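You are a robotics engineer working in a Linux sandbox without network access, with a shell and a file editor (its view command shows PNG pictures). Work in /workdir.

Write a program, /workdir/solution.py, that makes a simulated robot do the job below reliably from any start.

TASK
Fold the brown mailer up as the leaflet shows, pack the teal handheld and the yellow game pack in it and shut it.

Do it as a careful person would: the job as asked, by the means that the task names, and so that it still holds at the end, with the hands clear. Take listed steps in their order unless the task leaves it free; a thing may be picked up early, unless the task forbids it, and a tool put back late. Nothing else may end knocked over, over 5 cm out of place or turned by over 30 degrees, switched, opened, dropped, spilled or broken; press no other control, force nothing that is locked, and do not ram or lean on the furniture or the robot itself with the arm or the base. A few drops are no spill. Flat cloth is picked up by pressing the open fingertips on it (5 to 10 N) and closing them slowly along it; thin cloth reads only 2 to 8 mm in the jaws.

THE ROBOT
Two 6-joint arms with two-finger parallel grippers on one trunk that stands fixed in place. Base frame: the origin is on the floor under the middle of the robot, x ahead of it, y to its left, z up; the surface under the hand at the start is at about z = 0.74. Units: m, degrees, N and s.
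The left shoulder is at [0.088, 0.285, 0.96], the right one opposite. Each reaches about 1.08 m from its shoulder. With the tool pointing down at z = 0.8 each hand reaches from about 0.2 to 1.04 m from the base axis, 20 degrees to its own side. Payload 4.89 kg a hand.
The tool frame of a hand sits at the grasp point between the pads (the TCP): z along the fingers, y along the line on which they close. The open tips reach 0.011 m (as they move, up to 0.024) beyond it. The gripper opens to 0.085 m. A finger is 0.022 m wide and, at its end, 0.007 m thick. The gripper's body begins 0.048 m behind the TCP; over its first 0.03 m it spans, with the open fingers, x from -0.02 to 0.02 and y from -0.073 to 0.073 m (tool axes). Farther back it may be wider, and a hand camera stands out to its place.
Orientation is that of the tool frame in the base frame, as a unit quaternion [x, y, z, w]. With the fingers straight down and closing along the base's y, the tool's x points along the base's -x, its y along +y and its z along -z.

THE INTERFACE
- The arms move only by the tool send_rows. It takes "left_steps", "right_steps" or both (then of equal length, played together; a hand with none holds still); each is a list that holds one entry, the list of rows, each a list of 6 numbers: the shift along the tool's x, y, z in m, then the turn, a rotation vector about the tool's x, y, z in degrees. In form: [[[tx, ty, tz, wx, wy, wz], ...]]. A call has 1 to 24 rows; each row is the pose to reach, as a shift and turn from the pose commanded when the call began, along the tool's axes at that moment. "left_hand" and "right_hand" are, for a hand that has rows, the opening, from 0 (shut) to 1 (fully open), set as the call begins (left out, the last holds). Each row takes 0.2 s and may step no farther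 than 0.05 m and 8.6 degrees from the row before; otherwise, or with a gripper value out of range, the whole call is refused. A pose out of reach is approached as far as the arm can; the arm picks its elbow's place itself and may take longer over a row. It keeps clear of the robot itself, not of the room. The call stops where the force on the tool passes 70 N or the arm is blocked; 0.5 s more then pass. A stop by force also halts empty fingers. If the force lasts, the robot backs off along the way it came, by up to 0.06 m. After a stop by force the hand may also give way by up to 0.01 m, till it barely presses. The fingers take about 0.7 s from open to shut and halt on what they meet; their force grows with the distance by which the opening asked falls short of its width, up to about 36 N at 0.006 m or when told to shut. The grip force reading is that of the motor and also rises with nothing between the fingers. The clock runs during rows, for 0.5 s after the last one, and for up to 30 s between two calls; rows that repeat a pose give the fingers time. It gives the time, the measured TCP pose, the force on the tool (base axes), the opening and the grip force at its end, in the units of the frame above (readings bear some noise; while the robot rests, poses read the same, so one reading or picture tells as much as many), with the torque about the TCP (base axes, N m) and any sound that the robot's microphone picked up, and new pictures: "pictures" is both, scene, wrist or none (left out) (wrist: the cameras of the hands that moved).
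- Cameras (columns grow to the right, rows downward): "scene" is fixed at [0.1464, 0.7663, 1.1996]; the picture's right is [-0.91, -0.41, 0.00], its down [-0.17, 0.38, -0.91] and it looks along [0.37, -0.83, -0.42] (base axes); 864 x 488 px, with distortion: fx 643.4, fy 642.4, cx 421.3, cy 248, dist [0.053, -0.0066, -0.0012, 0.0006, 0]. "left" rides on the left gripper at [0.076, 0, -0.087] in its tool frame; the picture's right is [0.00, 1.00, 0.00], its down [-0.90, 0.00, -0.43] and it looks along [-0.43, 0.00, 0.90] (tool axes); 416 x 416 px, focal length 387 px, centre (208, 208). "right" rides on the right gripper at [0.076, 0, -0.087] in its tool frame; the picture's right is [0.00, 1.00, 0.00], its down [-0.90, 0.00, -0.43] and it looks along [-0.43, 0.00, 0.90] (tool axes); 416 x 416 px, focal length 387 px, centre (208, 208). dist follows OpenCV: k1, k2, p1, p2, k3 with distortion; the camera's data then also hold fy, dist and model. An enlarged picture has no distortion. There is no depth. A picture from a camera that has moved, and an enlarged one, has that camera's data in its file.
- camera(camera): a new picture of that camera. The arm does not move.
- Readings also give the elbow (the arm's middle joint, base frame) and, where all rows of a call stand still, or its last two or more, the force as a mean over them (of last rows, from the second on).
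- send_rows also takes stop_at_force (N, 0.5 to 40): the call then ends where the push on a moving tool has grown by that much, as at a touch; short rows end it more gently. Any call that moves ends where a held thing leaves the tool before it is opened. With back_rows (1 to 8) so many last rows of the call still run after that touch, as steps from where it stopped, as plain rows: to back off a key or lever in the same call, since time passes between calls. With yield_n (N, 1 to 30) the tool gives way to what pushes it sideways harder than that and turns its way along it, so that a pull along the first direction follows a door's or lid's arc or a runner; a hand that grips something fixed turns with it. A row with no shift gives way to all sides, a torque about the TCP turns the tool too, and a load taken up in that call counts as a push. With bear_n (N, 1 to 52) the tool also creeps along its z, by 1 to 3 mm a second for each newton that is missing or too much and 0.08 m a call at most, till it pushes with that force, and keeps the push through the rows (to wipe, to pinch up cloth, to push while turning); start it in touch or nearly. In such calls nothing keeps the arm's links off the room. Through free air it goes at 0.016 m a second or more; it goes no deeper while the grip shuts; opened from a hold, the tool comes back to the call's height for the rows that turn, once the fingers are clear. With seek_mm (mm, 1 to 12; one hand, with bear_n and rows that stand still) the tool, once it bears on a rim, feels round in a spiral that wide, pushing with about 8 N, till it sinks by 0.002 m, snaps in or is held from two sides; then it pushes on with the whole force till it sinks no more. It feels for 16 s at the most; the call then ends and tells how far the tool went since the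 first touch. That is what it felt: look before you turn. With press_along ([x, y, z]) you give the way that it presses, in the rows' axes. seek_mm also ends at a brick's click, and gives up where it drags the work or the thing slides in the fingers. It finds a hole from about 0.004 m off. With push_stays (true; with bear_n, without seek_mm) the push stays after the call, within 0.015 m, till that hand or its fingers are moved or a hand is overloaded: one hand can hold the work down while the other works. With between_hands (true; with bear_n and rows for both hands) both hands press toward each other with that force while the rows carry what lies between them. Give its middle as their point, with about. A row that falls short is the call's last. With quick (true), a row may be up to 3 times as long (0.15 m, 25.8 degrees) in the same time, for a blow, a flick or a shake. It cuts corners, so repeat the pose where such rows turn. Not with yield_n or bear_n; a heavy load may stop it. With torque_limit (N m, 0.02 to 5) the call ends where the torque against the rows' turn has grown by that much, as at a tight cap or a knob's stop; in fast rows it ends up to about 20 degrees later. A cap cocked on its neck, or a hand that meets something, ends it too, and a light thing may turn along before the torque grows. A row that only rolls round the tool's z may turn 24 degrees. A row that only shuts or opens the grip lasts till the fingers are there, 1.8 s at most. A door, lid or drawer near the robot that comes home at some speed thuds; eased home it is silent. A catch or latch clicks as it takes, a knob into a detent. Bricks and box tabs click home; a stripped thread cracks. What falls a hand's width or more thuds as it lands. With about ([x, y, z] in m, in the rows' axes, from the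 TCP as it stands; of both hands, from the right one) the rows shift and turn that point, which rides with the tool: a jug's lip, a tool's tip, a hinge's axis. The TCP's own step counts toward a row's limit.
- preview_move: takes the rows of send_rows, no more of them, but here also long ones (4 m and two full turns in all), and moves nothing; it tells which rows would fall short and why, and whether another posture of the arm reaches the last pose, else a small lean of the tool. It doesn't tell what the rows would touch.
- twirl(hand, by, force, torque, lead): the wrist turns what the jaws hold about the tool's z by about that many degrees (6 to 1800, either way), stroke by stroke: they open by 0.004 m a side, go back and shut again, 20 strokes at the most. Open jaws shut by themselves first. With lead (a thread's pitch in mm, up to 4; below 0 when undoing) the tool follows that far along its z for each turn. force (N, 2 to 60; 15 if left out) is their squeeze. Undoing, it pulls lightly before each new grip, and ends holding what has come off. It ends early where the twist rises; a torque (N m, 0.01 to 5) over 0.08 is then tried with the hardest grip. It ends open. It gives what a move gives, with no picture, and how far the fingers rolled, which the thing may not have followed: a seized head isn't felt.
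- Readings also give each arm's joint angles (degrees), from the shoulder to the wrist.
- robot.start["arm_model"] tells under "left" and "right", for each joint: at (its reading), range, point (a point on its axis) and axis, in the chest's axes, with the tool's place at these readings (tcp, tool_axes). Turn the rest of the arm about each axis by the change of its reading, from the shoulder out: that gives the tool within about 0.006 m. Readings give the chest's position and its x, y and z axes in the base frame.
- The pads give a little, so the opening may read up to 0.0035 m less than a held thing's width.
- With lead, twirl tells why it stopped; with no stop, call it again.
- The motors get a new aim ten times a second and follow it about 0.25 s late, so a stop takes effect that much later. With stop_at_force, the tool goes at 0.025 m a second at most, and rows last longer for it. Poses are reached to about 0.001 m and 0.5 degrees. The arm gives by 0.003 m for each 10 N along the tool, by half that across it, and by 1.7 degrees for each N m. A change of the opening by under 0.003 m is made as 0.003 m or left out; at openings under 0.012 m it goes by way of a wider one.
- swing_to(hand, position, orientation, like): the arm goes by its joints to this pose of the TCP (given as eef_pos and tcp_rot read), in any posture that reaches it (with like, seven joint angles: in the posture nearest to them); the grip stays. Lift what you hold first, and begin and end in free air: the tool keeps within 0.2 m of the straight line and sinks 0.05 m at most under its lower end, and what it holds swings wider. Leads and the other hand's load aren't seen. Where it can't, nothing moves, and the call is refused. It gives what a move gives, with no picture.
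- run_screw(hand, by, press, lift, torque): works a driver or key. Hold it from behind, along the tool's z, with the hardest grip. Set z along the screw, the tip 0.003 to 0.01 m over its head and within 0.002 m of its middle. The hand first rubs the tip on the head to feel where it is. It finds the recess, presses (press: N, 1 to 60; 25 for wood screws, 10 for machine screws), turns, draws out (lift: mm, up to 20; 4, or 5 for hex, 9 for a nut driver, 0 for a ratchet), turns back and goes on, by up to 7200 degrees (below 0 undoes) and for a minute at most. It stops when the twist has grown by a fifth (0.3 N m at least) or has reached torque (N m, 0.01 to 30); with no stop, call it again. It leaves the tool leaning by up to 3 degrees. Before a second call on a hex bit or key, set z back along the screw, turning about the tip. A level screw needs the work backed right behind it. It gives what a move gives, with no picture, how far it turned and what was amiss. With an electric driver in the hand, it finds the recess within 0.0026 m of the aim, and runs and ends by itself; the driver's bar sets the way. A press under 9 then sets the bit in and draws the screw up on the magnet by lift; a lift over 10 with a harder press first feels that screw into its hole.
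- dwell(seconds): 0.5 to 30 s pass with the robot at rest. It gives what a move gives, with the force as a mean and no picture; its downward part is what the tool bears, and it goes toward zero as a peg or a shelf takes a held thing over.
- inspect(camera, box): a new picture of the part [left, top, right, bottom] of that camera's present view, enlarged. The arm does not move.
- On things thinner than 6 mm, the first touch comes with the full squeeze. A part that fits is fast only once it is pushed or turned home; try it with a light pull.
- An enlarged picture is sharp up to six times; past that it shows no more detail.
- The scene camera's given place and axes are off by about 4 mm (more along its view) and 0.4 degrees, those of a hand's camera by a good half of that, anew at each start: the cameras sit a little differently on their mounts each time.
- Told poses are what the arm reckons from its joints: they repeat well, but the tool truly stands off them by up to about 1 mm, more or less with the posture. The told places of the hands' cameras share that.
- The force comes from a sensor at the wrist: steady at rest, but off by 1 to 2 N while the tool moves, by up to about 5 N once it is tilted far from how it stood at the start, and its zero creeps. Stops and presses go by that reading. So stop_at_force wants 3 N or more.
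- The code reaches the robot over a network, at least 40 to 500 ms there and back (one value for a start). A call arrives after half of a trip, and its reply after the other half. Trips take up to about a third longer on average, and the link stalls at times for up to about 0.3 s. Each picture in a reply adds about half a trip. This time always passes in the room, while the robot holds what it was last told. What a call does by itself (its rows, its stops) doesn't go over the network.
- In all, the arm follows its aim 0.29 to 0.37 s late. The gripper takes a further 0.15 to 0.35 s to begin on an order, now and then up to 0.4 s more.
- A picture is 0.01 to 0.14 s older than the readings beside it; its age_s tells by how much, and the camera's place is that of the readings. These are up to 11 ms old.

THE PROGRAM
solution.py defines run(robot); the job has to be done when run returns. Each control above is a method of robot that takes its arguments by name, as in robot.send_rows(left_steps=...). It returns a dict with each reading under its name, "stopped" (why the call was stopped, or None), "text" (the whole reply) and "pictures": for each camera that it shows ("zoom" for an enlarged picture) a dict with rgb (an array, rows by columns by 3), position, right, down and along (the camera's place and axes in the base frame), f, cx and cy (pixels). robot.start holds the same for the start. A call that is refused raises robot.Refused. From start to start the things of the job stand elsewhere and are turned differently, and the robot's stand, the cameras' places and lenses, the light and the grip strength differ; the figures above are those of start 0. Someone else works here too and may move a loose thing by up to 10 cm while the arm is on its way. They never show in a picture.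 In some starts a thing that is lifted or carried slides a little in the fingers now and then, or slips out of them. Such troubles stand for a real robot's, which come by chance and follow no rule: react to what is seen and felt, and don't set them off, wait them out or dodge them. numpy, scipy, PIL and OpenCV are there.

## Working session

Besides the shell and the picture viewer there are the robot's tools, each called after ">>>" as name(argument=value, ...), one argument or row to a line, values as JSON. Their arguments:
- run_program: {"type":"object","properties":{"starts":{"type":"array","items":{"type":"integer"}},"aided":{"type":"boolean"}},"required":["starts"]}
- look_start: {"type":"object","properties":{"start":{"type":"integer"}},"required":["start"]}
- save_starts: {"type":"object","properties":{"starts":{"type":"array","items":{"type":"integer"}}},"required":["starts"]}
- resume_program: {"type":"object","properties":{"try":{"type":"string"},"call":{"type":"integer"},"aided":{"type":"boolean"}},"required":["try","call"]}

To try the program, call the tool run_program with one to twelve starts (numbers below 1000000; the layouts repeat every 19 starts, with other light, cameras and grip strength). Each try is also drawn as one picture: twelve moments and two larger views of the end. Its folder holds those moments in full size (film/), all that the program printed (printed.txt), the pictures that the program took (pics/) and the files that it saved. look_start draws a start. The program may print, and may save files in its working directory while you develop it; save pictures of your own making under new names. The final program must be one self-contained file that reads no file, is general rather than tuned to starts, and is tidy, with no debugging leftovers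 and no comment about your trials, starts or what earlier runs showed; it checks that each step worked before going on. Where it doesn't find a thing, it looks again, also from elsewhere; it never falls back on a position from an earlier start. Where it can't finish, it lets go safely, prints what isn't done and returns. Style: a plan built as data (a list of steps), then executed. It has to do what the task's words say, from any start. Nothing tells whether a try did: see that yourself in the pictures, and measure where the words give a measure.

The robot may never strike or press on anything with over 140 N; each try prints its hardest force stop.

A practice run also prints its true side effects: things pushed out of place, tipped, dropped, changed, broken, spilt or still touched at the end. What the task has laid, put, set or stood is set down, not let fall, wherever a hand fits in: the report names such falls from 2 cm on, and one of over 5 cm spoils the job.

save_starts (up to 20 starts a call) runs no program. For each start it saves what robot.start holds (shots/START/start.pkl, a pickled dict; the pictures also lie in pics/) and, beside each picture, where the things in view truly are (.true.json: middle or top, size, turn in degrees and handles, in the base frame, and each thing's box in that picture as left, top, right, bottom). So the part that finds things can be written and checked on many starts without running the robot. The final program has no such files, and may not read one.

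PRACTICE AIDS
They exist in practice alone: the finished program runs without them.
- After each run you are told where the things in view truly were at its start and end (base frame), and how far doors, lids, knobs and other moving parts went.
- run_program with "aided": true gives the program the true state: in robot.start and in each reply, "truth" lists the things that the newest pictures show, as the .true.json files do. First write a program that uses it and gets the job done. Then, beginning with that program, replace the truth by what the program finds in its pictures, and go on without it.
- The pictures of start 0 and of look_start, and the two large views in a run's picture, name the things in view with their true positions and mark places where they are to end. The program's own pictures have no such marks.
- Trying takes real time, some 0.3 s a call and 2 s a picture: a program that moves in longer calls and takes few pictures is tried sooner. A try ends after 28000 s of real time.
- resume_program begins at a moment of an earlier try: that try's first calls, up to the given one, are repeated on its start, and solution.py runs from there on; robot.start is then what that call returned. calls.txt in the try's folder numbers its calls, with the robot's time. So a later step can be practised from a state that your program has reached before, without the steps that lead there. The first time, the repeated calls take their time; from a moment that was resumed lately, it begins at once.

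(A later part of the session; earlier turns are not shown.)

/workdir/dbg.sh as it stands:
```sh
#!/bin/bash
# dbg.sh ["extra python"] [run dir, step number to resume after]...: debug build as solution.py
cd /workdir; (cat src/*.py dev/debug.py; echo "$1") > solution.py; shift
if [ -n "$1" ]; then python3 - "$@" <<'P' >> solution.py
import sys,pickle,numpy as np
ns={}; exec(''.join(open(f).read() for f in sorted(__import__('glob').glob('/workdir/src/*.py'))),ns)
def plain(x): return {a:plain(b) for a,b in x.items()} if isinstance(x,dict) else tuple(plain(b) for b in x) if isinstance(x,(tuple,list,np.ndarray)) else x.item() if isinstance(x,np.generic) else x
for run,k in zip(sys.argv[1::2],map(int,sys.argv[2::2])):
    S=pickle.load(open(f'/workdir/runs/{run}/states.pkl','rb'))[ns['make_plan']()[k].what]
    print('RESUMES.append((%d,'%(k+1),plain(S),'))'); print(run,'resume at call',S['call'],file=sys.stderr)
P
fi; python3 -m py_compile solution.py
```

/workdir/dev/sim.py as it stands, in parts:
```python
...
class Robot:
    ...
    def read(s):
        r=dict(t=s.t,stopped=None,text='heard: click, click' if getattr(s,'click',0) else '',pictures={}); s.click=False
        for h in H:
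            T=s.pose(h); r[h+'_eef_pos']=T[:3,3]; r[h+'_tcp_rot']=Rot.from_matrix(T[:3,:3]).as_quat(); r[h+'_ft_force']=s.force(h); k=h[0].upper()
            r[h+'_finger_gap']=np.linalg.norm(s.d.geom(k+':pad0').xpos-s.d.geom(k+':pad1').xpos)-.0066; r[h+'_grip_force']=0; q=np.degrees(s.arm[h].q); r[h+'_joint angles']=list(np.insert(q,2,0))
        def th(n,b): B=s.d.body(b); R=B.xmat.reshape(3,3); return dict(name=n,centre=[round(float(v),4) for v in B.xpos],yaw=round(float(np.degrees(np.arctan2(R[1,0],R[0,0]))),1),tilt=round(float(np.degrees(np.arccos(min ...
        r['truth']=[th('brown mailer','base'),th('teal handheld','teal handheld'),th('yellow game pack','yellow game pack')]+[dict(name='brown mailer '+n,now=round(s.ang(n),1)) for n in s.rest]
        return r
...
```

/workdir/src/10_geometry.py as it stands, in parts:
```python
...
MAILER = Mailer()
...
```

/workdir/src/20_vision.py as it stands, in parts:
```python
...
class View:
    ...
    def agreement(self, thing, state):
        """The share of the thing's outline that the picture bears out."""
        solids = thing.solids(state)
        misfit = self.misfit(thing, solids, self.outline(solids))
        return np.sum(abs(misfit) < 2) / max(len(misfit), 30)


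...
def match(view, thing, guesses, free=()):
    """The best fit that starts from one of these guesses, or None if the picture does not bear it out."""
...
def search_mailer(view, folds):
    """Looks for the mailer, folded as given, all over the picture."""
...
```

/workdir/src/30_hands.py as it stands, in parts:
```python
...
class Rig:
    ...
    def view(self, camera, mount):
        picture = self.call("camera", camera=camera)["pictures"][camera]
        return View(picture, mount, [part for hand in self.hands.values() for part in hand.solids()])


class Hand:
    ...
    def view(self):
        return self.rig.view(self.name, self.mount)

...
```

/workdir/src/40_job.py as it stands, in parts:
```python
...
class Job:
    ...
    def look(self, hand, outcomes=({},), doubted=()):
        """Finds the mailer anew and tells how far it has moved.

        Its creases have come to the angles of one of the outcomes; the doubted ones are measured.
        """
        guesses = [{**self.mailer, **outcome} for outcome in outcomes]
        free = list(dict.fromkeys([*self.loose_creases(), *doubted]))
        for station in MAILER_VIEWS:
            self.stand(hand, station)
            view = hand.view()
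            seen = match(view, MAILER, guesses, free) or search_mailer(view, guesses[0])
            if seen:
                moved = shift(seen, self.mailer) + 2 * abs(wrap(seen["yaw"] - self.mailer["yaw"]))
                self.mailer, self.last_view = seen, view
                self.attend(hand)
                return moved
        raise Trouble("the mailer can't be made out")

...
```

View /workdir/tmp/v.png

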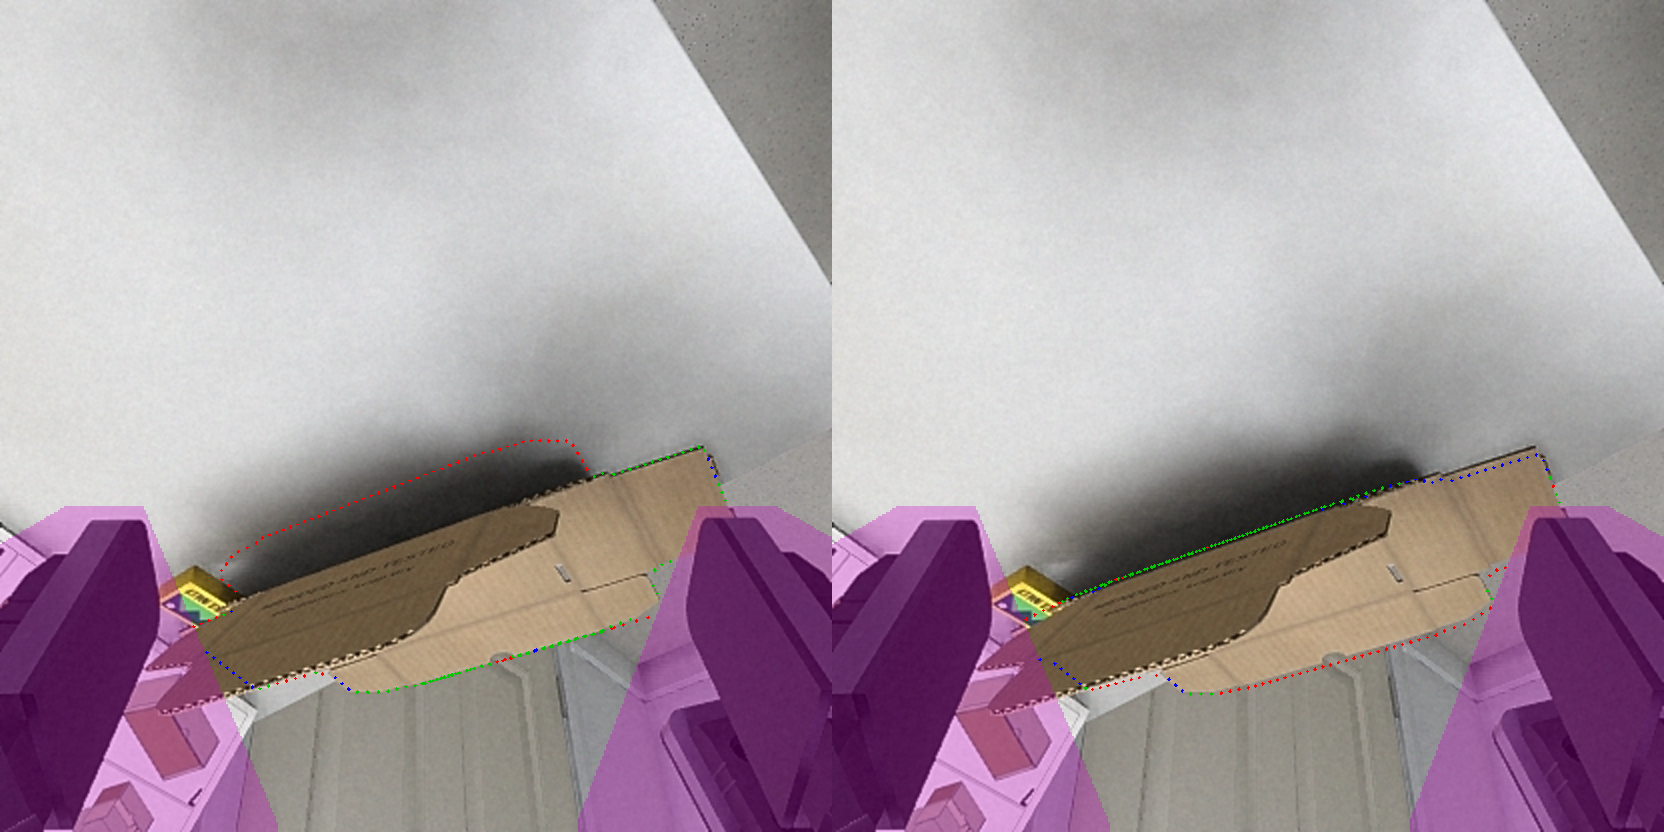

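```bash
cd /workdir && python3 - <<'E'
p='src/40_job.py'; s=open(p).read()
old="""            seen = match(view, MAILER, guesses, free) or search_mailer(view, guesses[0])
            if seen:
"""
new="""            seen = match(view, MAILER, guesses, free)
            if not seen or view.agreement(MAILER, seen) < 0.8:
                fits = filter(None, (seen, search_mailer(view, guesses[0])))
                seen = max(fits, key=partial(view.agreement, MAILER), default=None)
            if seen:
"""
assert old in s; s=s.replace(old,new); open(p,'w').write(s)
E
./dbg.sh "VERBOSE=False"
```

```text
(no output)
```

>>> run_program(
  starts=[59,52,53,42,38,55,47,50],
  aided=true,
)

```text
start 59: the program ran to its end; ended at 866 s after 398 calls; force stops 1, the hardest at 70 N; side effects: none; picture: runs/066_start59/film.png
truly, at the start (base frame, m): brown mailer middle [0.509, -0.121, 0.741], turned 131.0 degrees; teal handheld middle [0.65, -0.34, 0.749], turned 50.0 degrees; brown mailer inside top [0.506, -0.123, 0.743], turned 131.0 degrees; yellow game pack middle [0.494, 0.152, 0.748], turned -14.0 degrees; yellow cloth middle [0.64, -0.514, 0.756], its own corners [[0.615, -0.445, 0.741], [0.564, -0.528, 0.741], [0.694, -0.633, 0.741], [0.734, -0.455, 0.741]], 34% lying open; brown mailer left lid wing middle [0.449, -0.313, 0.741], turned to 0.0 degrees (shut 90.0, open 0.0); brown mailer left back ear middle [0.522, -0.265, 0.741], turned to 0.0 degrees (shut 90.0, open 0.0); brown mailer left inner wall middle [0.634, -0.265, 0.741], turned to 0.0 degrees (shut 90.0, open 0.0); brown mailer left wall top middle [0.612, -0.24, 0.741], turned to 0.0 degrees (shut 90.0, open 0.0); brown mailer left outer wall middle [0.591, -0.216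, 0.741], turned to -0.0 degrees (shut 90.0, open 0.0); brown mailer right front ear middle [0.496, 0.023, 0.741], turned to -0.0 degrees (shut 90.0, open 0.0); brown mailer lid middle [0.38, -0.232, 0.741], turned to -0.0 degrees (shut 90.0, open 0.0); brown mailer back wall middle [0.444, -0.177, 0.741], turned to -0.0 degrees (shut 90.0, open 0.0); brown mailer front wall middle [0.573, -0.065, 0.741], turned to 0.0 degrees (shut 90.0, open 0.0); brown mailer tuck flap middle [0.319, -0.285, 0.741], turned to -0.0 degrees (shut 90.0, open 0.0); brown mailer right outer wall middle [0.426, -0.026, 0.741], turned to -0.0 degrees (shut 90.0, open 0.0)
truly, at the end (base frame, m): brown mailer middle [0.499, -0.03, 0.741], turned -89.0 degrees; teal handheld middle [0.528, -0.029, 0.752], turned 91.0 degrees; brown mailer inside top [0.503, -0.03, 0.743], turned -89.0 degrees; yellow game pack middle [0.476, -0.014, 0.751], turned 90.0 degrees; brown mailer left wall top middle [0.498, 0.063, 0.8], turned to 90.9 degrees (shut 90.0, open 0.0); brown mailer right wall top middle [0.501, -0.123, 0.801], turned to 90.3 degrees (shut 90.0, open 0.0); brown mailer right front ear middle [0.469, -0.123, 0.77], turned to 89.5 degrees (shut 90.0, open 0.0); brown mailer left lid wing middle [0.499, 0.053, 0.777], turned to 95.0 degrees (shut 90.0, open 0.0); brown mailer right lid wing middle [0.501, -0.112, 0.777], turned to 95.9 degrees (shut 90.0, open 0.0); brown mailer lid middle [0.5, -0.03, 0.798], turned to 91.3 degrees (shut 90.0, open 0.0); brown mailer left outer wall middle [0.498, 0.066, 0.771], turned to 89.5 degrees (shut 90.0, open 0.0); brown mailer left inner wall middle [0.498, 0.059, 0.771], turned to 88.4 degrees (shut 90.0, open 0.0); brown mailer right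 outer wall middle [0.501, -0.126, 0.771], turned to 89.5 degrees (shut 90.0, open 0.0); brown mailer right inner wall middle [0.501, -0.119, 0.771], turned to 89.0 degrees (shut 90.0, open 0.0); brown mailer front wall middle [0.443, -0.031, 0.771], turned to 89.3 degrees (shut 90.0, open 0.0); brown mailer tuck flap middle [0.446, -0.031, 0.77], turned to 88.2 degrees (shut 90.0, open 0.0)
truly, parts that move: brown mailer left lid wing turns from 90 (shut) to 0 (open) degrees: 0 at the start, 0 to 163.9 on the way, 95 at the end; brown mailer left back ear turns from 90 (shut) to 0 (open) degrees: 0 at the start, -56.2 to 157.9 on the way, 89.5 at the end; brown mailer left inner wall turns from 90 (shut) to 0 (open) degrees: 0 at the start, -0.1 to 140.1 on the way, 88.4 at the end; brown mailer left wall top turns from 90 (shut) to 0 (open) degrees: 0 at the start, -0.1 to 94.6 on the way, 90.9 at the end; brown mailer left outer wall turns from 90 (shut) to 0 (open) degrees: -0 at the start, -0 to 90.5 on the way, 89.5 at the end; brown mailer right front ear turns from 90 (shut) to 0 (open) degrees: -0 at the start, -48.4 to 150.3 on the way, 89.5 at the end; brown mailer lid turns from 90 (shut) to 0 (open) degrees: -0 at the start, -55.7 to 91.4 on the way, 91.3 at the end; brown mailer back wall turns from 90 (shut) to 0 (open) degrees: -0 at the start, -0 to 154.2 on the way, 91.1 at the end
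#98 212s lift the front wall FAILED @481,-28,-90 (-3.6 1.3 -0.1) front=0/1 
Trying to lift the front wall: stopped in row 8 (left hand): the force on the tool passed its limit at 70 N (the readings are from after the stop); the commanded pose is now the measured one
The mailer is folded, packed and shut.

start 52: the program ran to its end; ended at 808 s after 366 calls; force stops 0; side effects: none; picture: runs/066_start52/film.png
truly, at the start (base frame, m): brown mailer middle [0.326, -0.036, 0.741], turned -95.0 degrees; teal handheld middle [0.498, -0.307, 0.749], turned -24.0 degrees; brown mailer inside top [0.33, -0.036, 0.743], turned -95.0 degrees; yellow game pack middle [0.59, 0.147, 0.748], turned 130.0 degrees; brown mailer left lid wing middle [0.506, 0.054, 0.741], turned to 0.0 degrees (shut 90.0, open 0.0); brown mailer left back ear middle [0.421, 0.073, 0.741], turned to 0.0 degrees (shut 90.0, open 0.0); brown mailer left inner wall middle [0.343, 0.154, 0.741], turned to 0.0 degrees (shut 90.0, open 0.0); yellow cloth middle [0.54, -0.464, 0.756], its own corners [[0.515, -0.395, 0.741], [0.464, -0.478, 0.741], [0.594, -0.583, 0.741], [0.634, -0.405, 0.741]], 34% lying open; brown mailer left wall top middle [0.34, 0.122, 0.741], turned to 0.0 degrees (shut 90.0, open 0.0); brown mailer lid middle [0.495, -0.052, 0.741], turned to -0.0 degrees (shut 90.0, open 0.0); brown mailer left outer wall middle [0.337, 0.089, 0.741], turned to -0.0 degrees (shut 90.0, open 0.0); brown mailer tuck flap middle [0.576, -0.059, 0.741], turned to -0.0 degrees (shut 90.0, open 0.0); brown mailer back wall middle [0.411, -0.044, 0.741], turned to -0.0 degrees (shut 90.0, open 0.0); brown mailer right lid wing middle [0.487, -0.157, 0.741], turned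 to 0.0 degrees (shut 90.0, open 0.0); mailer leaflet middle [0.778, -0.095, 0.873], turned -94.0 degrees; brown mailer right back ear middle [0.399, -0.161, 0.741], turned to 0.0 degrees (shut 90.0, open 0.0)
truly, at the end (base frame, m): brown mailer middle [0.421, -0.056, 0.741], turned -88.0 degrees; teal handheld middle [0.45, -0.053, 0.752], turned 92.0 degrees; brown mailer inside top [0.425, -0.055, 0.743], turned -88.0 degrees; yellow game pack middle [0.398, -0.041, 0.751], turned 92.0 degrees; brown mailer left wall top middle [0.418, 0.037, 0.8], turned to 90.8 degrees (shut 90.0, open 0.0); brown mailer right wall top middle [0.425, -0.148, 0.801], turned to 88.7 degrees (shut 90.0, open 0.0); brown mailer right front ear middle [0.393, -0.149, 0.77], turned to 89.5 degrees (shut 90.0, open 0.0); brown mailer left lid wing middle [0.419, 0.027, 0.777], turned to 95.8 degrees (shut 90.0, open 0.0); brown mailer right lid wing middle [0.425, -0.137, 0.777], turned to 98.4 degrees (shut 90.0, open 0.0); brown mailer lid middle [0.422, -0.056, 0.798], turned to 91.5 degrees (shut 90.0, open 0.0); brown mailer left outer wall middle [0.418, 0.04, 0.771], turned to 89.5 degrees (shut 90.0, open 0.0); brown mailer left inner wall middle [0.418, 0.033, 0.771], turned to 88.5 degrees (shut 90.0, open 0.0); brown mailer right outer wall middle [0.425, -0.152, 0.771], turned to 89.5 degrees (shut 90.0, open 0.0); brown mailer right inner wall middle [0.424, -0.144, 0.772], turned to 90.6 degrees (shut 90.0, open 0.0); brown mailer front wall middle [0.364, -0.058, 0.771], turned to 89.5 degrees (shut 90.0, open 0.0); brown mailer tuck flap middle [0.367, -0.058, 0.77], turned to 88.0 degrees (shut 90.0, open 0.0)
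truly, parts that move: brown mailer left lid wing turns from 90 (shut) to 0 (open) degrees: 0 at the start, 0 to 166 on the way, 95.8 at the end; brown mailer left back ear turns from 90 (shut) to 0 (open) degrees: 0 at the start, -43.6 to 159.5 on the way, 89.5 at the end; brown mailer left inner wall turns from 90 (shut) to 0 (open) degrees: 0 at the start, 0 to 140.3 on the way, 88.5 at the end; brown mailer left wall top turns from 90 (shut) to 0 (open) degrees: 0 at the start, 0 to 94.7 on the way, 90.8 at the end; brown mailer lid turns from 90 (shut) to 0 (open) degrees: -0 at the start, -55.7 to 91.5 on the way, 91.5 at the end; brown mailer left outer wall turns from 90 (shut) to 0 (open) degrees: -0 at the start, -0.1 to 90.5 on the way, 89.5 at the end; brown mailer tuck flap turns from 90 (shut) to 0 (open) degrees: -0 at the start, -12.4 to 116.3 on the way, 88 at the end; brown mailer back wall turns from 90 (shut) to 0 (open) degrees: -0 at the start, -0 to 150.8 on the way, 90.9 at the end
#275 620s pack the handheld FAILED @419,-30,-89 (0.5 14.7 -1.2)  h(1.2 -1.8 -2.9) g(2.5 0.8 0.1)
Trying to pack the handheld: the holding hand did not come to bear on the mailer
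The mailer is folded, packed and shut.

start 53: the program ran to its end; ended at 851 s after 372 calls; force stops 0; side effects: none; picture: runs/066_start53/film.png
truly, at the start (base frame, m): brown mailer middle [0.354, -0.089, 0.741], turned -82.0 degrees; teal handheld middle [0.531, -0.296, 0.749], turned 35.0 degrees; brown mailer inside top [0.358, -0.089, 0.743], turned -82.0 degrees; yellow game pack middle [0.555, 0.158, 0.748], turned 111.0 degrees; brown mailer left lid wing middle [0.51, 0.039, 0.741], turned to 0.0 degrees (shut 90.0, open 0.0); yellow cloth middle [0.54, -0.463, 0.756], its own corners [[0.515, -0.395, 0.741], [0.464, -0.478, 0.741], [0.594, -0.583, 0.741], [0.634, -0.405, 0.741]], 34% lying open; brown mailer left back ear middle [0.422, 0.038, 0.741], turned to 0.0 degrees (shut 90.0, open 0.0); brown mailer tuck flap middle [0.603, -0.056, 0.741], turned to -0.0 degrees (shut 90.0, open 0.0); brown mailer lid middle [0.523, -0.067, 0.741], turned to -0.0 degrees (shut 90.0, open 0.0); brown mailer left inner wall middle [0.329, 0.1, 0.741], turned to 0.0 degrees (shut 90.0, open 0.0); brown mailer left wall top middle [0.333, 0.068, 0.741], turned to 0.0 degrees (shut 90.0, open 0.0); brown mailer right inner wall middle [0.379, -0.278, 0.741], turned to 0.0 degrees (shut 90.0, open 0.0); brown mailer left outer wall middle [0.337, 0.035, 0.741], turned to -0.0 degrees (shut 90.0, open 0.0); mailer leaflet middle [0.737, -0.139, 0.873], turned -92.0 degrees; brown mailer back wall middle [0.439, -0.078, 0.741], turned to -0.0 degrees (shut 90.0, open 0.0); brown mailer right back ear middle [0.453, -0.194, 0.741], turned to 0.0 degrees (shut 90.0, open 0.0)
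truly, at the end (base frame, m): brown mailer middle [0.413, -0.036, 0.741], turned -88.0 degrees; teal handheld middle [0.441, -0.034, 0.752], turned 92.0 degrees; brown mailer inside top [0.417, -0.036, 0.743], turned -88.0 degrees; yellow game pack middle [0.39, -0.023, 0.751], turned 92.0 degrees; brown mailer left wall top middle [0.411, 0.057, 0.8], turned to 92.6 degrees (shut 90.0, open 0.0); brown mailer right wall top middle [0.415, -0.129, 0.8], turned to 92.2 degrees (shut 90.0, open 0.0); brown mailer right front ear middle [0.384, -0.129, 0.77], turned to 89.5 degrees (shut 90.0, open 0.0); brown mailer left lid wing middle [0.411, 0.047, 0.777], turned to 93.1 degrees (shut 90.0, open 0.0); brown mailer right lid wing middle [0.416, -0.117, 0.777], turned to 98.6 degrees (shut 90.0, open 0.0); brown mailer lid middle [0.414, -0.036, 0.798], turned to 91.5 degrees (shut 90.0, open 0.0); brown mailer left outer wall middle [0.41, 0.06, 0.771], turned to 89.5 degrees (shut 90.0, open 0.0); brown mailer left inner wall middle [0.411, 0.053, 0.771], turned to 86.7 degrees (shut 90.0, open 0.0); brown mailer right outer wall middle [0.416, -0.132, 0.771], turned to 89.5 degrees (shut 90.0, open 0.0); brown mailer right inner wall middle [0.415, -0.125, 0.771], turned to 87.1 degrees (shut 90.0, open 0.0); brown mailer front wall middle [0.356, -0.037, 0.771], turned to 89.5 degrees (shut 90.0, open 0.0); brown mailer tuck flap middle [0.359, -0.037, 0.77], turned to 88.1 degrees (shut 90.0, open 0.0)
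truly, parts that move: brown mailer left lid wing turns from 90 (shut) to 0 (open) degrees: 0 at the start, 0 to 163.3 on the way, 93.1 at the end; brown mailer left back ear turns from 90 (shut) to 0 (open) degrees: 0 at the start, -56.4 to 158.4 on the way, 89.5 at the end; brown mailer tuck flap turns from 90 (shut) to 0 (open) degrees: -0 at the start, -16.2 to 116.2 on the way, 88.1 at the end; brown mailer lid turns from 90 (shut) to 0 (open) degrees: -0 at the start, -55.9 to 91.5 on the way, 91.5 at the end; brown mailer left inner wall turns from 90 (shut) to 0 (open) degrees: 0 at the start, 0 to 139.8 on the way, 86.7 at the end; brown mailer left wall top turns from 90 (shut) to 0 (open) degrees: 0 at the start, -0.1 to 94.7 on the way, 92.6 at the end; brown mailer right inner wall turns from 90 (shut) to 0 (open) degrees: 0 at the start, 0 to 133.8 on the way, 87.1 at the end; brown mailer left outer wall turns from 90 (shut) to 0 (open) degrees: -0 at the start, -0.1 to 90.5 on the way, 89.5 at the end
#21 41s lift the lid's edge FAILED @355,-89,278 (1.4 0.2 -0.1) lid=-0/-0 
Trying to lift the lid's edge: something lies where the finger has to go
The mailer is folded, packed and shut.

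start 42: the program ran to its end; ended at 772 s after 371 calls; force stops 0; side effects: none; picture: runs/066_start42/film.png
truly, at the start (base frame, m): brown mailer middle [0.49, 0.09, 0.741], turned -96.0 degrees; teal handheld middle [0.609, -0.185, 0.749], turned 32.0 degrees; brown mailer inside top [0.494, 0.089, 0.743], turned -96.0 degrees; yellow game pack middle [0.657, 0.271, 0.748], turned -140.0 degrees; brown mailer left inner wall middle [0.51, 0.279, 0.741], turned to 0.0 degrees (shut 90.0, open 0.0); brown mailer right back ear middle [0.561, -0.036, 0.741], turned to 0.0 degrees (shut 90.0, open 0.0); brown mailer left wall top middle [0.507, 0.247, 0.741], turned to 0.0 degrees (shut 90.0, open 0.0); brown mailer right lid wing middle [0.649, -0.034, 0.741], turned to 0.0 degrees (shut 90.0, open 0.0); brown mailer right inner wall middle [0.469, -0.1, 0.741], turned to 0.0 degrees (shut 90.0, open 0.0); brown mailer right wall top middle [0.473, -0.068, 0.741], turned to 0.0 degrees (shut 90.0, open 0.0); brown mailer left outer wall middle [0.503, 0.215, 0.741], turned to -0.0 degrees (shut 90.0, open 0.0); brown mailer right outer wall middle [0.476, -0.035, 0.741], turned to -0.0 degrees (shut 90.0, open 0.0); brown mailer left back ear middle [0.586, 0.197, 0.741], turned to 0.0 degrees (shut 90.0, open 0.0); brown mailer left front ear middle [0.418, 0.216, 0.741], turned to -0.0 degrees (shut 90.0, open 0.0); brown mailer back wall middle [0.575, 0.081, 0.741], turned to -0.0 degrees (shut 90.0, open 0.0); brown mailer lid middle [0.659, 0.071, 0.741], turned to -0.0 degrees (shut 90.0, open 0.0)
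truly, at the end (base frame, m): brown mailer middle [0.499, 0.031, 0.741], turned -89.0 degrees; teal handheld middle [0.527, 0.032, 0.752], turned 91.0 degrees; brown mailer inside top [0.503, 0.031, 0.743], turned -89.0 degrees; yellow game pack middle [0.475, 0.045, 0.751], turned -89.0 degrees; brown mailer left wall top middle [0.497, 0.123, 0.8], turned to 91.3 degrees (shut 90.0, open 0.0); brown mailer right wall top middle [0.5, -0.062, 0.801], turned to 86.8 degrees (shut 90.0, open 0.0); brown mailer right front ear middle [0.468, -0.063, 0.77], turned to 89.5 degrees (shut 90.0, open 0.0); brown mailer left lid wing middle [0.498, 0.113, 0.777], turned to 94.1 degrees (shut 90.0, open 0.0); brown mailer right lid wing middle [0.5, -0.051, 0.777], turned to 96.6 degrees (shut 90.0, open 0.0); brown mailer lid middle [0.499, 0.031, 0.798], turned to 91.1 degrees (shut 90.0, open 0.0); brown mailer left outer wall middle [0.497, 0.127, 0.771], turned to 89.5 degrees (shut 90.0, open 0.0); brown mailer left inner wall middle [0.497, 0.119, 0.771], turned to 88.0 degrees (shut 90.0, open 0.0); brown mailer right inner wall middle [0.5, -0.058, 0.772], turned to 92.5 degrees (shut 90.0, open 0.0); brown mailer right outer wall middle [0.5, -0.066, 0.771], turned to 89.5 degrees (shut 90.0, open 0.0); brown mailer front wall middle [0.442, 0.03, 0.771], turned to 89.2 degrees (shut 90.0, open 0.0); brown mailer tuck flap middle [0.445, 0.03, 0.77], turned to 88.4 degrees (shut 90.0, open 0.0)
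truly, parts that move: brown mailer left inner wall turns from 90 (shut) to 0 (open) degrees: 0 at the start, 0 to 139.4 on the way, 88 at the end; brown mailer right back ear turns from 90 (shut) to 0 (open) degrees: 0 at the start, -49.9 to 150.4 on the way, 89.5 at the end; brown mailer left wall top turns from 90 (shut) to 0 (open) degrees: 0 at the start, 0 to 94.8 on the way, 91.3 at the end; brown mailer right lid wing turns from 90 (shut) to 0 (open) degrees: 0 at the start, 0 to 167.5 on the way, 96.6 at the end; brown mailer right inner wall turns from 90 (shut) to 0 (open) degrees: 0 at the start, 0 to 131 on the way, 92.5 at the end; brown mailer right wall top turns from 90 (shut) to 0 (open) degrees: 0 at the start, -0.4 to 89.9 on the way, 86.8 at the end; brown mailer left outer wall turns from 90 (shut) to 0 (open) degrees: -0 at the start, -0 to 90.5 on the way, 89.5 at the end; brown mailer right outer wall turns from 90 (shut) to 0 (open) degrees: -0 at the start, -0.1 to 90.5 on the way, 89.5 at the end
The mailer is folded, packed and shut.

start 38: the program ran to its end; ended at 762 s after 384 calls; force stops 0; side effects: none; picture: runs/066_start38/film.png
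truly, at the start (base frame, m): brown mailer middle [0.431, 0.077, 0.741], turned -95.0 degrees; teal handheld middle [0.582, -0.201, 0.749], turned -124.0 degrees; brown mailer inside top [0.435, 0.076, 0.743], turned -95.0 degrees; yellow game pack middle [0.631, 0.272, 0.748], turned 87.0 degrees; brown mailer left inner wall middle [0.448, 0.267, 0.741], turned to 0.0 degrees (shut 90.0, open 0.0); brown mailer left back ear middle [0.526, 0.186, 0.741], turned to 0.0 degrees (shut 90.0, open 0.0); brown mailer left wall top middle [0.445, 0.235, 0.741], turned to 0.0 degrees (shut 90.0, open 0.0); brown mailer left outer wall middle [0.442, 0.202, 0.741], turned to -0.0 degrees (shut 90.0, open 0.0); brown mailer left lid wing middle [0.611, 0.167, 0.741], turned to 0.0 degrees (shut 90.0, open 0.0); brown mailer right back ear middle [0.505, -0.048, 0.741], turned to 0.0 degrees (shut 90.0, open 0.0); brown mailer right inner wall middle [0.414, -0.113, 0.741], turned to 0.0 degrees (shut 90.0, open 0.0); brown mailer right lid wing middle [0.592, -0.045, 0.741], turned to 0.0 degrees (shut 90.0, open 0.0); brown mailer right wall top middle [0.417, -0.081, 0.741], turned to 0.0 degrees (shut 90.0, open 0.0); brown mailer left front ear middle [0.357, 0.201, 0.741], turned to -0.0 degrees (shut 90.0, open 0.0); brown mailer right outer wall middle [0.42, -0.048, 0.741], turned to -0.0 degrees (shut 90.0, open 0.0); brown mailer back wall middle [0.517, 0.069, 0.741], turned to -0.0 degrees (shut 90.0, open 0.0)
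truly, at the end (base frame, m): brown mailer middle [0.448, 0.03, 0.741], turned -89.0 degrees; teal handheld middle [0.476, 0.029, 0.752], turned -89.0 degrees; brown mailer inside top [0.452, 0.03, 0.743], turned -89.0 degrees; yellow game pack middle [0.423, 0.043, 0.751], turned 90.0 degrees; brown mailer left wall top middle [0.447, 0.122, 0.8], turned to 93.0 degrees (shut 90.0, open 0.0); brown mailer right wall top middle [0.449, -0.063, 0.8], turned to 91.9 degrees (shut 90.0, open 0.0); brown mailer left front ear middle [0.415, 0.122, 0.77], turned to 89.5 degrees (shut 90.0, open 0.0); brown mailer right front ear middle [0.417, -0.063, 0.77], turned to 89.5 degrees (shut 90.0, open 0.0); brown mailer left lid wing middle [0.447, 0.112, 0.777], turned to 95.4 degrees (shut 90.0, open 0.0); brown mailer right lid wing middle [0.45, -0.052, 0.777], turned to 96.2 degrees (shut 90.0, open 0.0); brown mailer lid middle [0.448, 0.03, 0.798], turned to 91.3 degrees (shut 90.0, open 0.0); brown mailer left outer wall middle [0.447, 0.126, 0.771], turned to 89.5 degrees (shut 90.0, open 0.0); brown mailer left inner wall middle [0.447, 0.119, 0.771], turned to 86.3 degrees (shut 90.0, open 0.0); brown mailer right outer wall middle [0.449, -0.066, 0.771], turned to 89.5 degrees (shut 90.0, open 0.0); brown mailer right inner wall middle [0.449, -0.059, 0.771], turned to 87.4 degrees (shut 90.0, open 0.0); brown mailer front wall middle [0.391, 0.029, 0.771], turned to 89.3 degrees (shut 90.0, open 0.0)
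truly, parts that move: brown mailer left inner wall turns from 90 (shut) to 0 (open) degrees: 0 at the start, 0 to 139.5 on the way, 86.3 at the end; brown mailer left back ear turns from 90 (shut) to 0 (open) degrees: 0 at the start, -48.8 to 156.7 on the way, 89.5 at the end; brown mailer left wall top turns from 90 (shut) to 0 (open) degrees: 0 at the start, 0 to 94.7 on the way, 93 at the end; brown mailer left outer wall turns from 90 (shut) to 0 (open) degrees: -0 at the start, -0 to 90.5 on the way, 89.5 at the end; brown mailer left lid wing turns from 90 (shut) to 0 (open) degrees: 0 at the start, 0 to 165.6 on the way, 95.4 at the end; brown mailer right back ear turns from 90 (shut) to 0 (open) degrees: 0 at the start, -48.8 to 150 on the way, 89.5 at the end; brown mailer right inner wall turns from 90 (shut) to 0 (open) degrees: 0 at the start, 0 to 131.9 on the way, 87.4 at the end; brown mailer right lid wing turns from 90 (shut) to 0 (open) degrees: 0 at the start, 0 to 167.6 on the way, 96.2 at the end
#311 636s pack the game pack FAILED @447,28,-89 (0.3 -1.4 -0.4)  h(0.3 2.3 -0.9) g?
Trying to pack the game pack: the fingers missed the game pack
The mailer is folded, packed and shut.

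start 55: the program ran to its end; ended at 839 s after 361 calls; force stops 0; side effects: none; picture: runs/066_start55/film.png
truly, at the start (base frame, m): brown mailer middle [0.313, -0.005, 0.741], turned -93.0 degrees; teal handheld middle [0.516, -0.277, 0.749], turned 110.0 degrees; brown mailer inside top [0.317, -0.005, 0.743], turned -93.0 degrees; yellow game pack middle [0.424, 0.194, 0.748], turned -64.0 degrees; brown mailer left lid wing middle [0.489, 0.092, 0.741], turned to 0.0 degrees (shut 90.0, open 0.0); mailer leaflet middle [0.715, -0.158, 0.873], turned -92.0 degrees; yellow cloth middle [0.54, -0.464, 0.756], its own corners [[0.515, -0.395, 0.741], [0.464, -0.478, 0.741], [0.594, -0.583, 0.741], [0.634, -0.405, 0.741]], 34% lying open; brown mailer right lid wing middle [0.478, -0.12, 0.741], turned to 0.0 degrees (shut 90.0, open 0.0); brown mailer left back ear middle [0.403, 0.108, 0.741], turned to 0.0 degrees (shut 90.0, open 0.0); brown mailer right back ear middle [0.391, -0.127, 0.741], turned to 0.0 degrees (shut 90.0, open 0.0); brown mailer right inner wall middle [0.303, -0.196, 0.741], turned to 0.0 degrees (shut 90.0, open 0.0); brown mailer right wall top middle [0.304, -0.163, 0.741], turned to 0.0 degrees (shut 90.0, open 0.0); brown mailer lid middle [0.483, -0.014, 0.741], turned to -0.0 degrees (shut 90.0, open 0.0); brown mailer left inner wall middle [0.323, 0.185, 0.741], turned to 0.0 degrees (shut 90.0, open 0.0); brown mailer tuck flap middle [0.563, -0.018, 0.741], turned to -0.0 degrees (shut 90.0, open 0.0); brown mailer left wall top middle [0.321, 0.153, 0.741], turned to 0.0 degrees (shut 90.0, open 0.0)
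truly, at the end (base frame, m): brown mailer middle [0.389, -0.002, 0.741], turned -90.0 degrees; teal handheld middle [0.418, -0.003, 0.752], turned 90.0 degrees; brown mailer inside top [0.393, -0.002, 0.743], turned -90.0 degrees; yellow game pack middle [0.367, 0.012, 0.751], turned -90.0 degrees; brown mailer right wall top middle [0.388, -0.094, 0.8], turned to 91.4 degrees (shut 90.0, open 0.0); brown mailer left wall top middle [0.39, 0.091, 0.8], turned to 92.1 degrees (shut 90.0, open 0.0); brown mailer right front ear middle [0.357, -0.094, 0.77], turned to 89.5 degrees (shut 90.0, open 0.0); brown mailer right lid wing middle [0.389, -0.084, 0.777], turned to 96.1 degrees (shut 90.0, open 0.0); brown mailer left lid wing middle [0.39, 0.081, 0.777], turned to 93.7 degrees (shut 90.0, open 0.0); brown mailer lid middle [0.39, -0.002, 0.798], turned to 91.3 degrees (shut 90.0, open 0.0); brown mailer right outer wall middle [0.388, -0.098, 0.771], turned to 89.5 degrees (shut 90.0, open 0.0); brown mailer left outer wall middle [0.39, 0.094, 0.771], turned to 89.5 degrees (shut 90.0, open 0.0); brown mailer right inner wall middle [0.389, -0.091, 0.771], turned to 87.9 degrees (shut 90.0, open 0.0); brown mailer left inner wall middle [0.39, 0.087, 0.771], turned to 87.2 degrees (shut 90.0, open 0.0); brown mailer front wall middle [0.332, -0.001, 0.771], turned to 89.3 degrees (shut 90.0, open 0.0); brown mailer tuck flap middle [0.335, -0.001, 0.77], turned to 88.3 degrees (shut 90.0, open 0.0)
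truly, parts that move: brown mailer left lid wing turns from 90 (shut) to 0 (open) degrees: 0 at the start, 0 to 164.8 on the way, 93.7 at the end; brown mailer right lid wing turns from 90 (shut) to 0 (open) degrees: 0 at the start, 0 to 170 on the way, 96.1 at the end; brown mailer left back ear turns from 90 (shut) to 0 (open) degrees: 0 at the start, -48.6 to 156.8 on the way, 90.2 at the end; brown mailer right back ear turns from 90 (shut) to 0 (open) degrees: 0 at the start, -48.6 to 150.8 on the way, 89.5 at the end; brown mailer right inner wall turns from 90 (shut) to 0 (open) degrees: 0 at the start, 0 to 131.6 on the way, 87.9 at the end; brown mailer right wall top turns from 90 (shut) to 0 (open) degrees: 0 at the start, -0.5 to 93.9 on the way, 91.4 at the end; brown mailer lid turns from 90 (shut) to 0 (open) degrees: -0 at the start, -54.7 to 91.3 on the way, 91.3 at the end; brown mailer left inner wall turns from 90 (shut) to 0 (open) degrees: 0 at the start, 0 to 139.8 on the way, 87.2 at the end
The mailer is folded, packed and shut.

start 47: the program ran to its end; ended at 767 s after 369 calls; force stops 0; side effects: none; picture: runs/066_start47/film.png
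truly, at the start (base frame, m): brown mailer middle [0.318, 0.065, 0.741], turned -70.0 degrees; teal handheld middle [0.526, -0.209, 0.749], turned -174.0 degrees; brown mailer inside top [0.322, 0.066, 0.743], turned -70.0 degrees; yellow game pack middle [0.491, 0.326, 0.748], turned 88.0 degrees; brown mailer right inner wall middle [0.383, -0.114, 0.741], turned to 0.0 degrees (shut 90.0, open 0.0); yellow cloth middle [0.54, -0.364, 0.756], its own corners [[0.515, -0.295, 0.741], [0.464, -0.378, 0.741], [0.594, -0.483, 0.741], [0.634, -0.305, 0.741]], 34% lying open; brown mailer right wall top middle [0.372, -0.084, 0.741], turned to 0.0 degrees (shut 90.0, open 0.0); brown mailer right back ear middle [0.438, -0.016, 0.741], turned to 0.0 degrees (shut 90.0, open 0.0); brown mailer right lid wing middle [0.515, 0.024, 0.741], turned to 0.0 degrees (shut 90.0, open 0.0); brown mailer right outer wall middle [0.361, -0.053, 0.741], turned to -0.0 degrees (shut 90.0, open 0.0); brown mailer right front ear middle [0.279, -0.075, 0.741], turned to -0.0 degrees (shut 90.0, open 0.0); mailer leaflet middle [0.8, 0.05, 0.873], turned -98.0 degrees; brown mailer left lid wing middle [0.442, 0.223, 0.741], turned to 0.0 degrees (shut 90.0, open 0.0); brown mailer back wall middle [0.399, 0.094, 0.741], turned to -0.0 degrees (shut 90.0, open 0.0); brown mailer lid middle [0.478, 0.123, 0.741], turned to -0.0 degrees (shut 90.0, open 0.0); brown mailer tuck flap middle [0.554, 0.151, 0.741], turned to -0.0 degrees (shut 90.0, open 0.0)
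truly, at the end (base frame, m): brown mailer middle [0.418, 0.026, 0.741], turned -90.0 degrees; teal handheld middle [0.446, 0.024, 0.752], turned -90.0 degrees; brown mailer inside top [0.422, 0.026, 0.743], turned -90.0 degrees; yellow game pack middle [0.396, 0.038, 0.751], turned 90.0 degrees; brown mailer left wall top middle [0.417, 0.118, 0.8], turned to 93.2 degrees (shut 90.0, open 0.0); brown mailer right wall top middle [0.418, -0.067, 0.8], turned to 91.5 degrees (shut 90.0, open 0.0); brown mailer right front ear middle [0.386, -0.067, 0.77], turned to 89.5 degrees (shut 90.0, open 0.0); brown mailer left lid wing middle [0.418, 0.108, 0.777], turned to 96.1 degrees (shut 90.0, open 0.0); brown mailer right lid wing middle [0.419, -0.057, 0.777], turned to 95.4 degrees (shut 90.0, open 0.0); brown mailer lid middle [0.418, 0.026, 0.798], turned to 91.3 degrees (shut 90.0, open 0.0); brown mailer left outer wall middle [0.417, 0.122, 0.771], turned to 89.5 degrees (shut 90.0, open 0.0); brown mailer left inner wall middle [0.417, 0.114, 0.771], turned to 86.1 degrees (shut 90.0, open 0.0); brown mailer right outer wall middle [0.418, -0.07, 0.771], turned to 89.5 degrees (shut 90.0, open 0.0); brown mailer right inner wall middle [0.418, -0.063, 0.771], turned to 87.8 degrees (shut 90.0, open 0.0); brown mailer front wall middle [0.361, 0.025, 0.771], turned to 89.3 degrees (shut 90.0, open 0.0); brown mailer tuck flap middle [0.364, 0.025, 0.77], turned to 88.3 degrees (shut 90.0, open 0.0)
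truly, parts that move: brown mailer right inner wall turns from 90 (shut) to 0 (open) degrees: 0 at the start, 0 to 132.7 on the way, 87.8 at the end; brown mailer right wall top turns from 90 (shut) to 0 (open) degrees: 0 at the start, -0.6 to 95 on the way, 91.5 at the end; brown mailer right back ear turns from 90 (shut) to 0 (open) degrees: 0 at the start, -45.3 to 147.4 on the way, 89.5 at the end; brown mailer right lid wing turns from 90 (shut) to 0 (open) degrees: 0 at the start, 0 to 166.6 on the way, 95.4 at the end; brown mailer right outer wall turns from 90 (shut) to 0 (open) degrees: -0 at the start, -0 to 90.4 on the way, 89.5 at the end; brown mailer right front ear turns from 90 (shut) to 0 (open) degrees: -0 at the start, -41.5 to 147.5 on the way, 89.5 at the end; brown mailer left lid wing turns from 90 (shut) to 0 (open) degrees: 0 at the start, 0 to 167.3 on the way, 96.1 at the end; brown mailer back wall turns from 90 (shut) to 0 (open) degrees: -0 at the start, -0 to 151.2 on the way, 91.2 at the end
The mailer is folded, packed and shut.

start 50: the program ran to its end; ended at 736 s after 369 calls; force stops 0; side effects: none; picture: runs/066_start50/film.png
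truly, at the start (base frame, m): brown mailer middle [0.448, 0.027, 0.741], turned -62.0 degrees; teal handheld middle [0.571, -0.239, 0.749], turned -87.0 degrees; brown mailer inside top [0.451, 0.029, 0.743], turned -62.0 degrees; yellow game pack middle [0.455, 0.257, 0.748], turned 134.0 degrees; brown mailer left lid wing middle [0.55, 0.201, 0.741], turned to 0.0 degrees (shut 90.0, open 0.0); brown mailer right inner wall middle [0.537, -0.142, 0.741], turned to 0.0 degrees (shut 90.0, open 0.0); brown mailer tuck flap middle [0.67, 0.144, 0.741], turned to -0.0 degrees (shut 90.0, open 0.0); brown mailer right wall top middle [0.522, -0.113, 0.741], turned to 0.0 degrees (shut 90.0, open 0.0); brown mailer right outer wall middle [0.506, -0.084, 0.741], turned to -0.0 degrees (shut 90.0, open 0.0); brown mailer lid middle [0.599, 0.107, 0.741], turned to -0.0 degrees (shut 90.0, open 0.0); brown mailer right front ear middle [0.428, -0.116, 0.741], turned to -0.0 degrees (shut 90.0, open 0.0); brown mailer right back ear middle [0.578, -0.037, 0.741], turned to 0.0 degrees (shut 90.0, open 0.0); yellow cloth middle [0.54, -0.414, 0.756], its own corners [[0.515, -0.345, 0.741], [0.464, -0.428, 0.741], [0.594, -0.533, 0.741], [0.634, -0.355, 0.741]], 34% lying open; brown mailer left back ear middle [0.468, 0.17, 0.741], turned to 0.0 degrees (shut 90.0, open 0.0); mailer leaflet middle [0.825, -0.044, 0.873], turned -103.0 degrees; brown mailer right lid wing middle [0.649, 0.013, 0.741], turned to 0.0 degrees (shut 90.0, open 0.0)
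truly, at the end (base frame, m): brown mailer middle [0.468, 0.031, 0.741], turned -91.0 degrees; teal handheld middle [0.497, 0.028, 0.752], turned -91.0 degrees; brown mailer inside top [0.472, 0.031, 0.743], turned -91.0 degrees; yellow game pack middle [0.445, 0.045, 0.751], turned 89.0 degrees; brown mailer right wall top middle [0.467, -0.062, 0.801], turned to 88.2 degrees (shut 90.0, open 0.0); brown mailer left wall top middle [0.469, 0.123, 0.8], turned to 90.7 degrees (shut 90.0, open 0.0); brown mailer right front ear middle [0.436, -0.062, 0.77], turned to 89.5 degrees (shut 90.0, open 0.0); brown mailer right lid wing middle [0.468, -0.052, 0.777], turned to 96.0 degrees (shut 90.0, open 0.0); brown mailer left lid wing middle [0.47, 0.113, 0.777], turned to 96.2 degrees (shut 90.0, open 0.0); brown mailer lid middle [0.469, 0.031, 0.798], turned to 91.3 degrees (shut 90.0, open 0.0); brown mailer right outer wall middle [0.467, -0.065, 0.771], turned to 89.5 degrees (shut 90.0, open 0.0); brown mailer right inner wall middle [0.468, -0.058, 0.772], turned to 91.1 degrees (shut 90.0, open 0.0); brown mailer left outer wall middle [0.469, 0.127, 0.771], turned to 89.5 degrees (shut 90.0, open 0.0); brown mailer left inner wall middle [0.469, 0.12, 0.771], turned to 88.6 degrees (shut 90.0, open 0.0); brown mailer front wall middle [0.412, 0.031, 0.771], turned to 89.3 degrees (shut 90.0, open 0.0); brown mailer tuck flap middle [0.415, 0.031, 0.77], turned to 88.3 degrees (shut 90.0, open 0.0)
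truly, parts that move: brown mailer left lid wing turns from 90 (shut) to 0 (open) degrees: 0 at the start, 0 to 166.7 on the way, 96.2 at the end; brown mailer right inner wall turns from 90 (shut) to 0 (open) degrees: 0 at the start, 0 to 132 on the way, 91.1 at the end; brown mailer tuck flap turns from 90 (shut) to 0 (open) degrees: -0 at the start, -12.6 to 122.8 on the way, 88.3 at the end; brown mailer right wall top turns from 90 (shut) to 0 (open) degrees: 0 at the start, -0.4 to 91.8 on the way, 88.2 at the end; brown mailer right outer wall turns from 90 (shut) to 0 (open) degrees: -0 at the start, -0.1 to 90.4 on the way, 89.5 at the end; brown mailer lid turns from 90 (shut) to 0 (open) degrees: -0 at the start, -55.8 to 91.3 on the way, 91.3 at the end; brown mailer right front ear turns from 90 (shut) to 0 (open) degrees: -0 at the start, -43.7 to 150.9 on the way, 89.5 at the end; brown mailer right back ear turns from 90 (shut) to 0 (open) degrees: 0 at the start, -52 to 150.7 on the way, 89.5 at the end
The mailer is folded, packed and shut.
```

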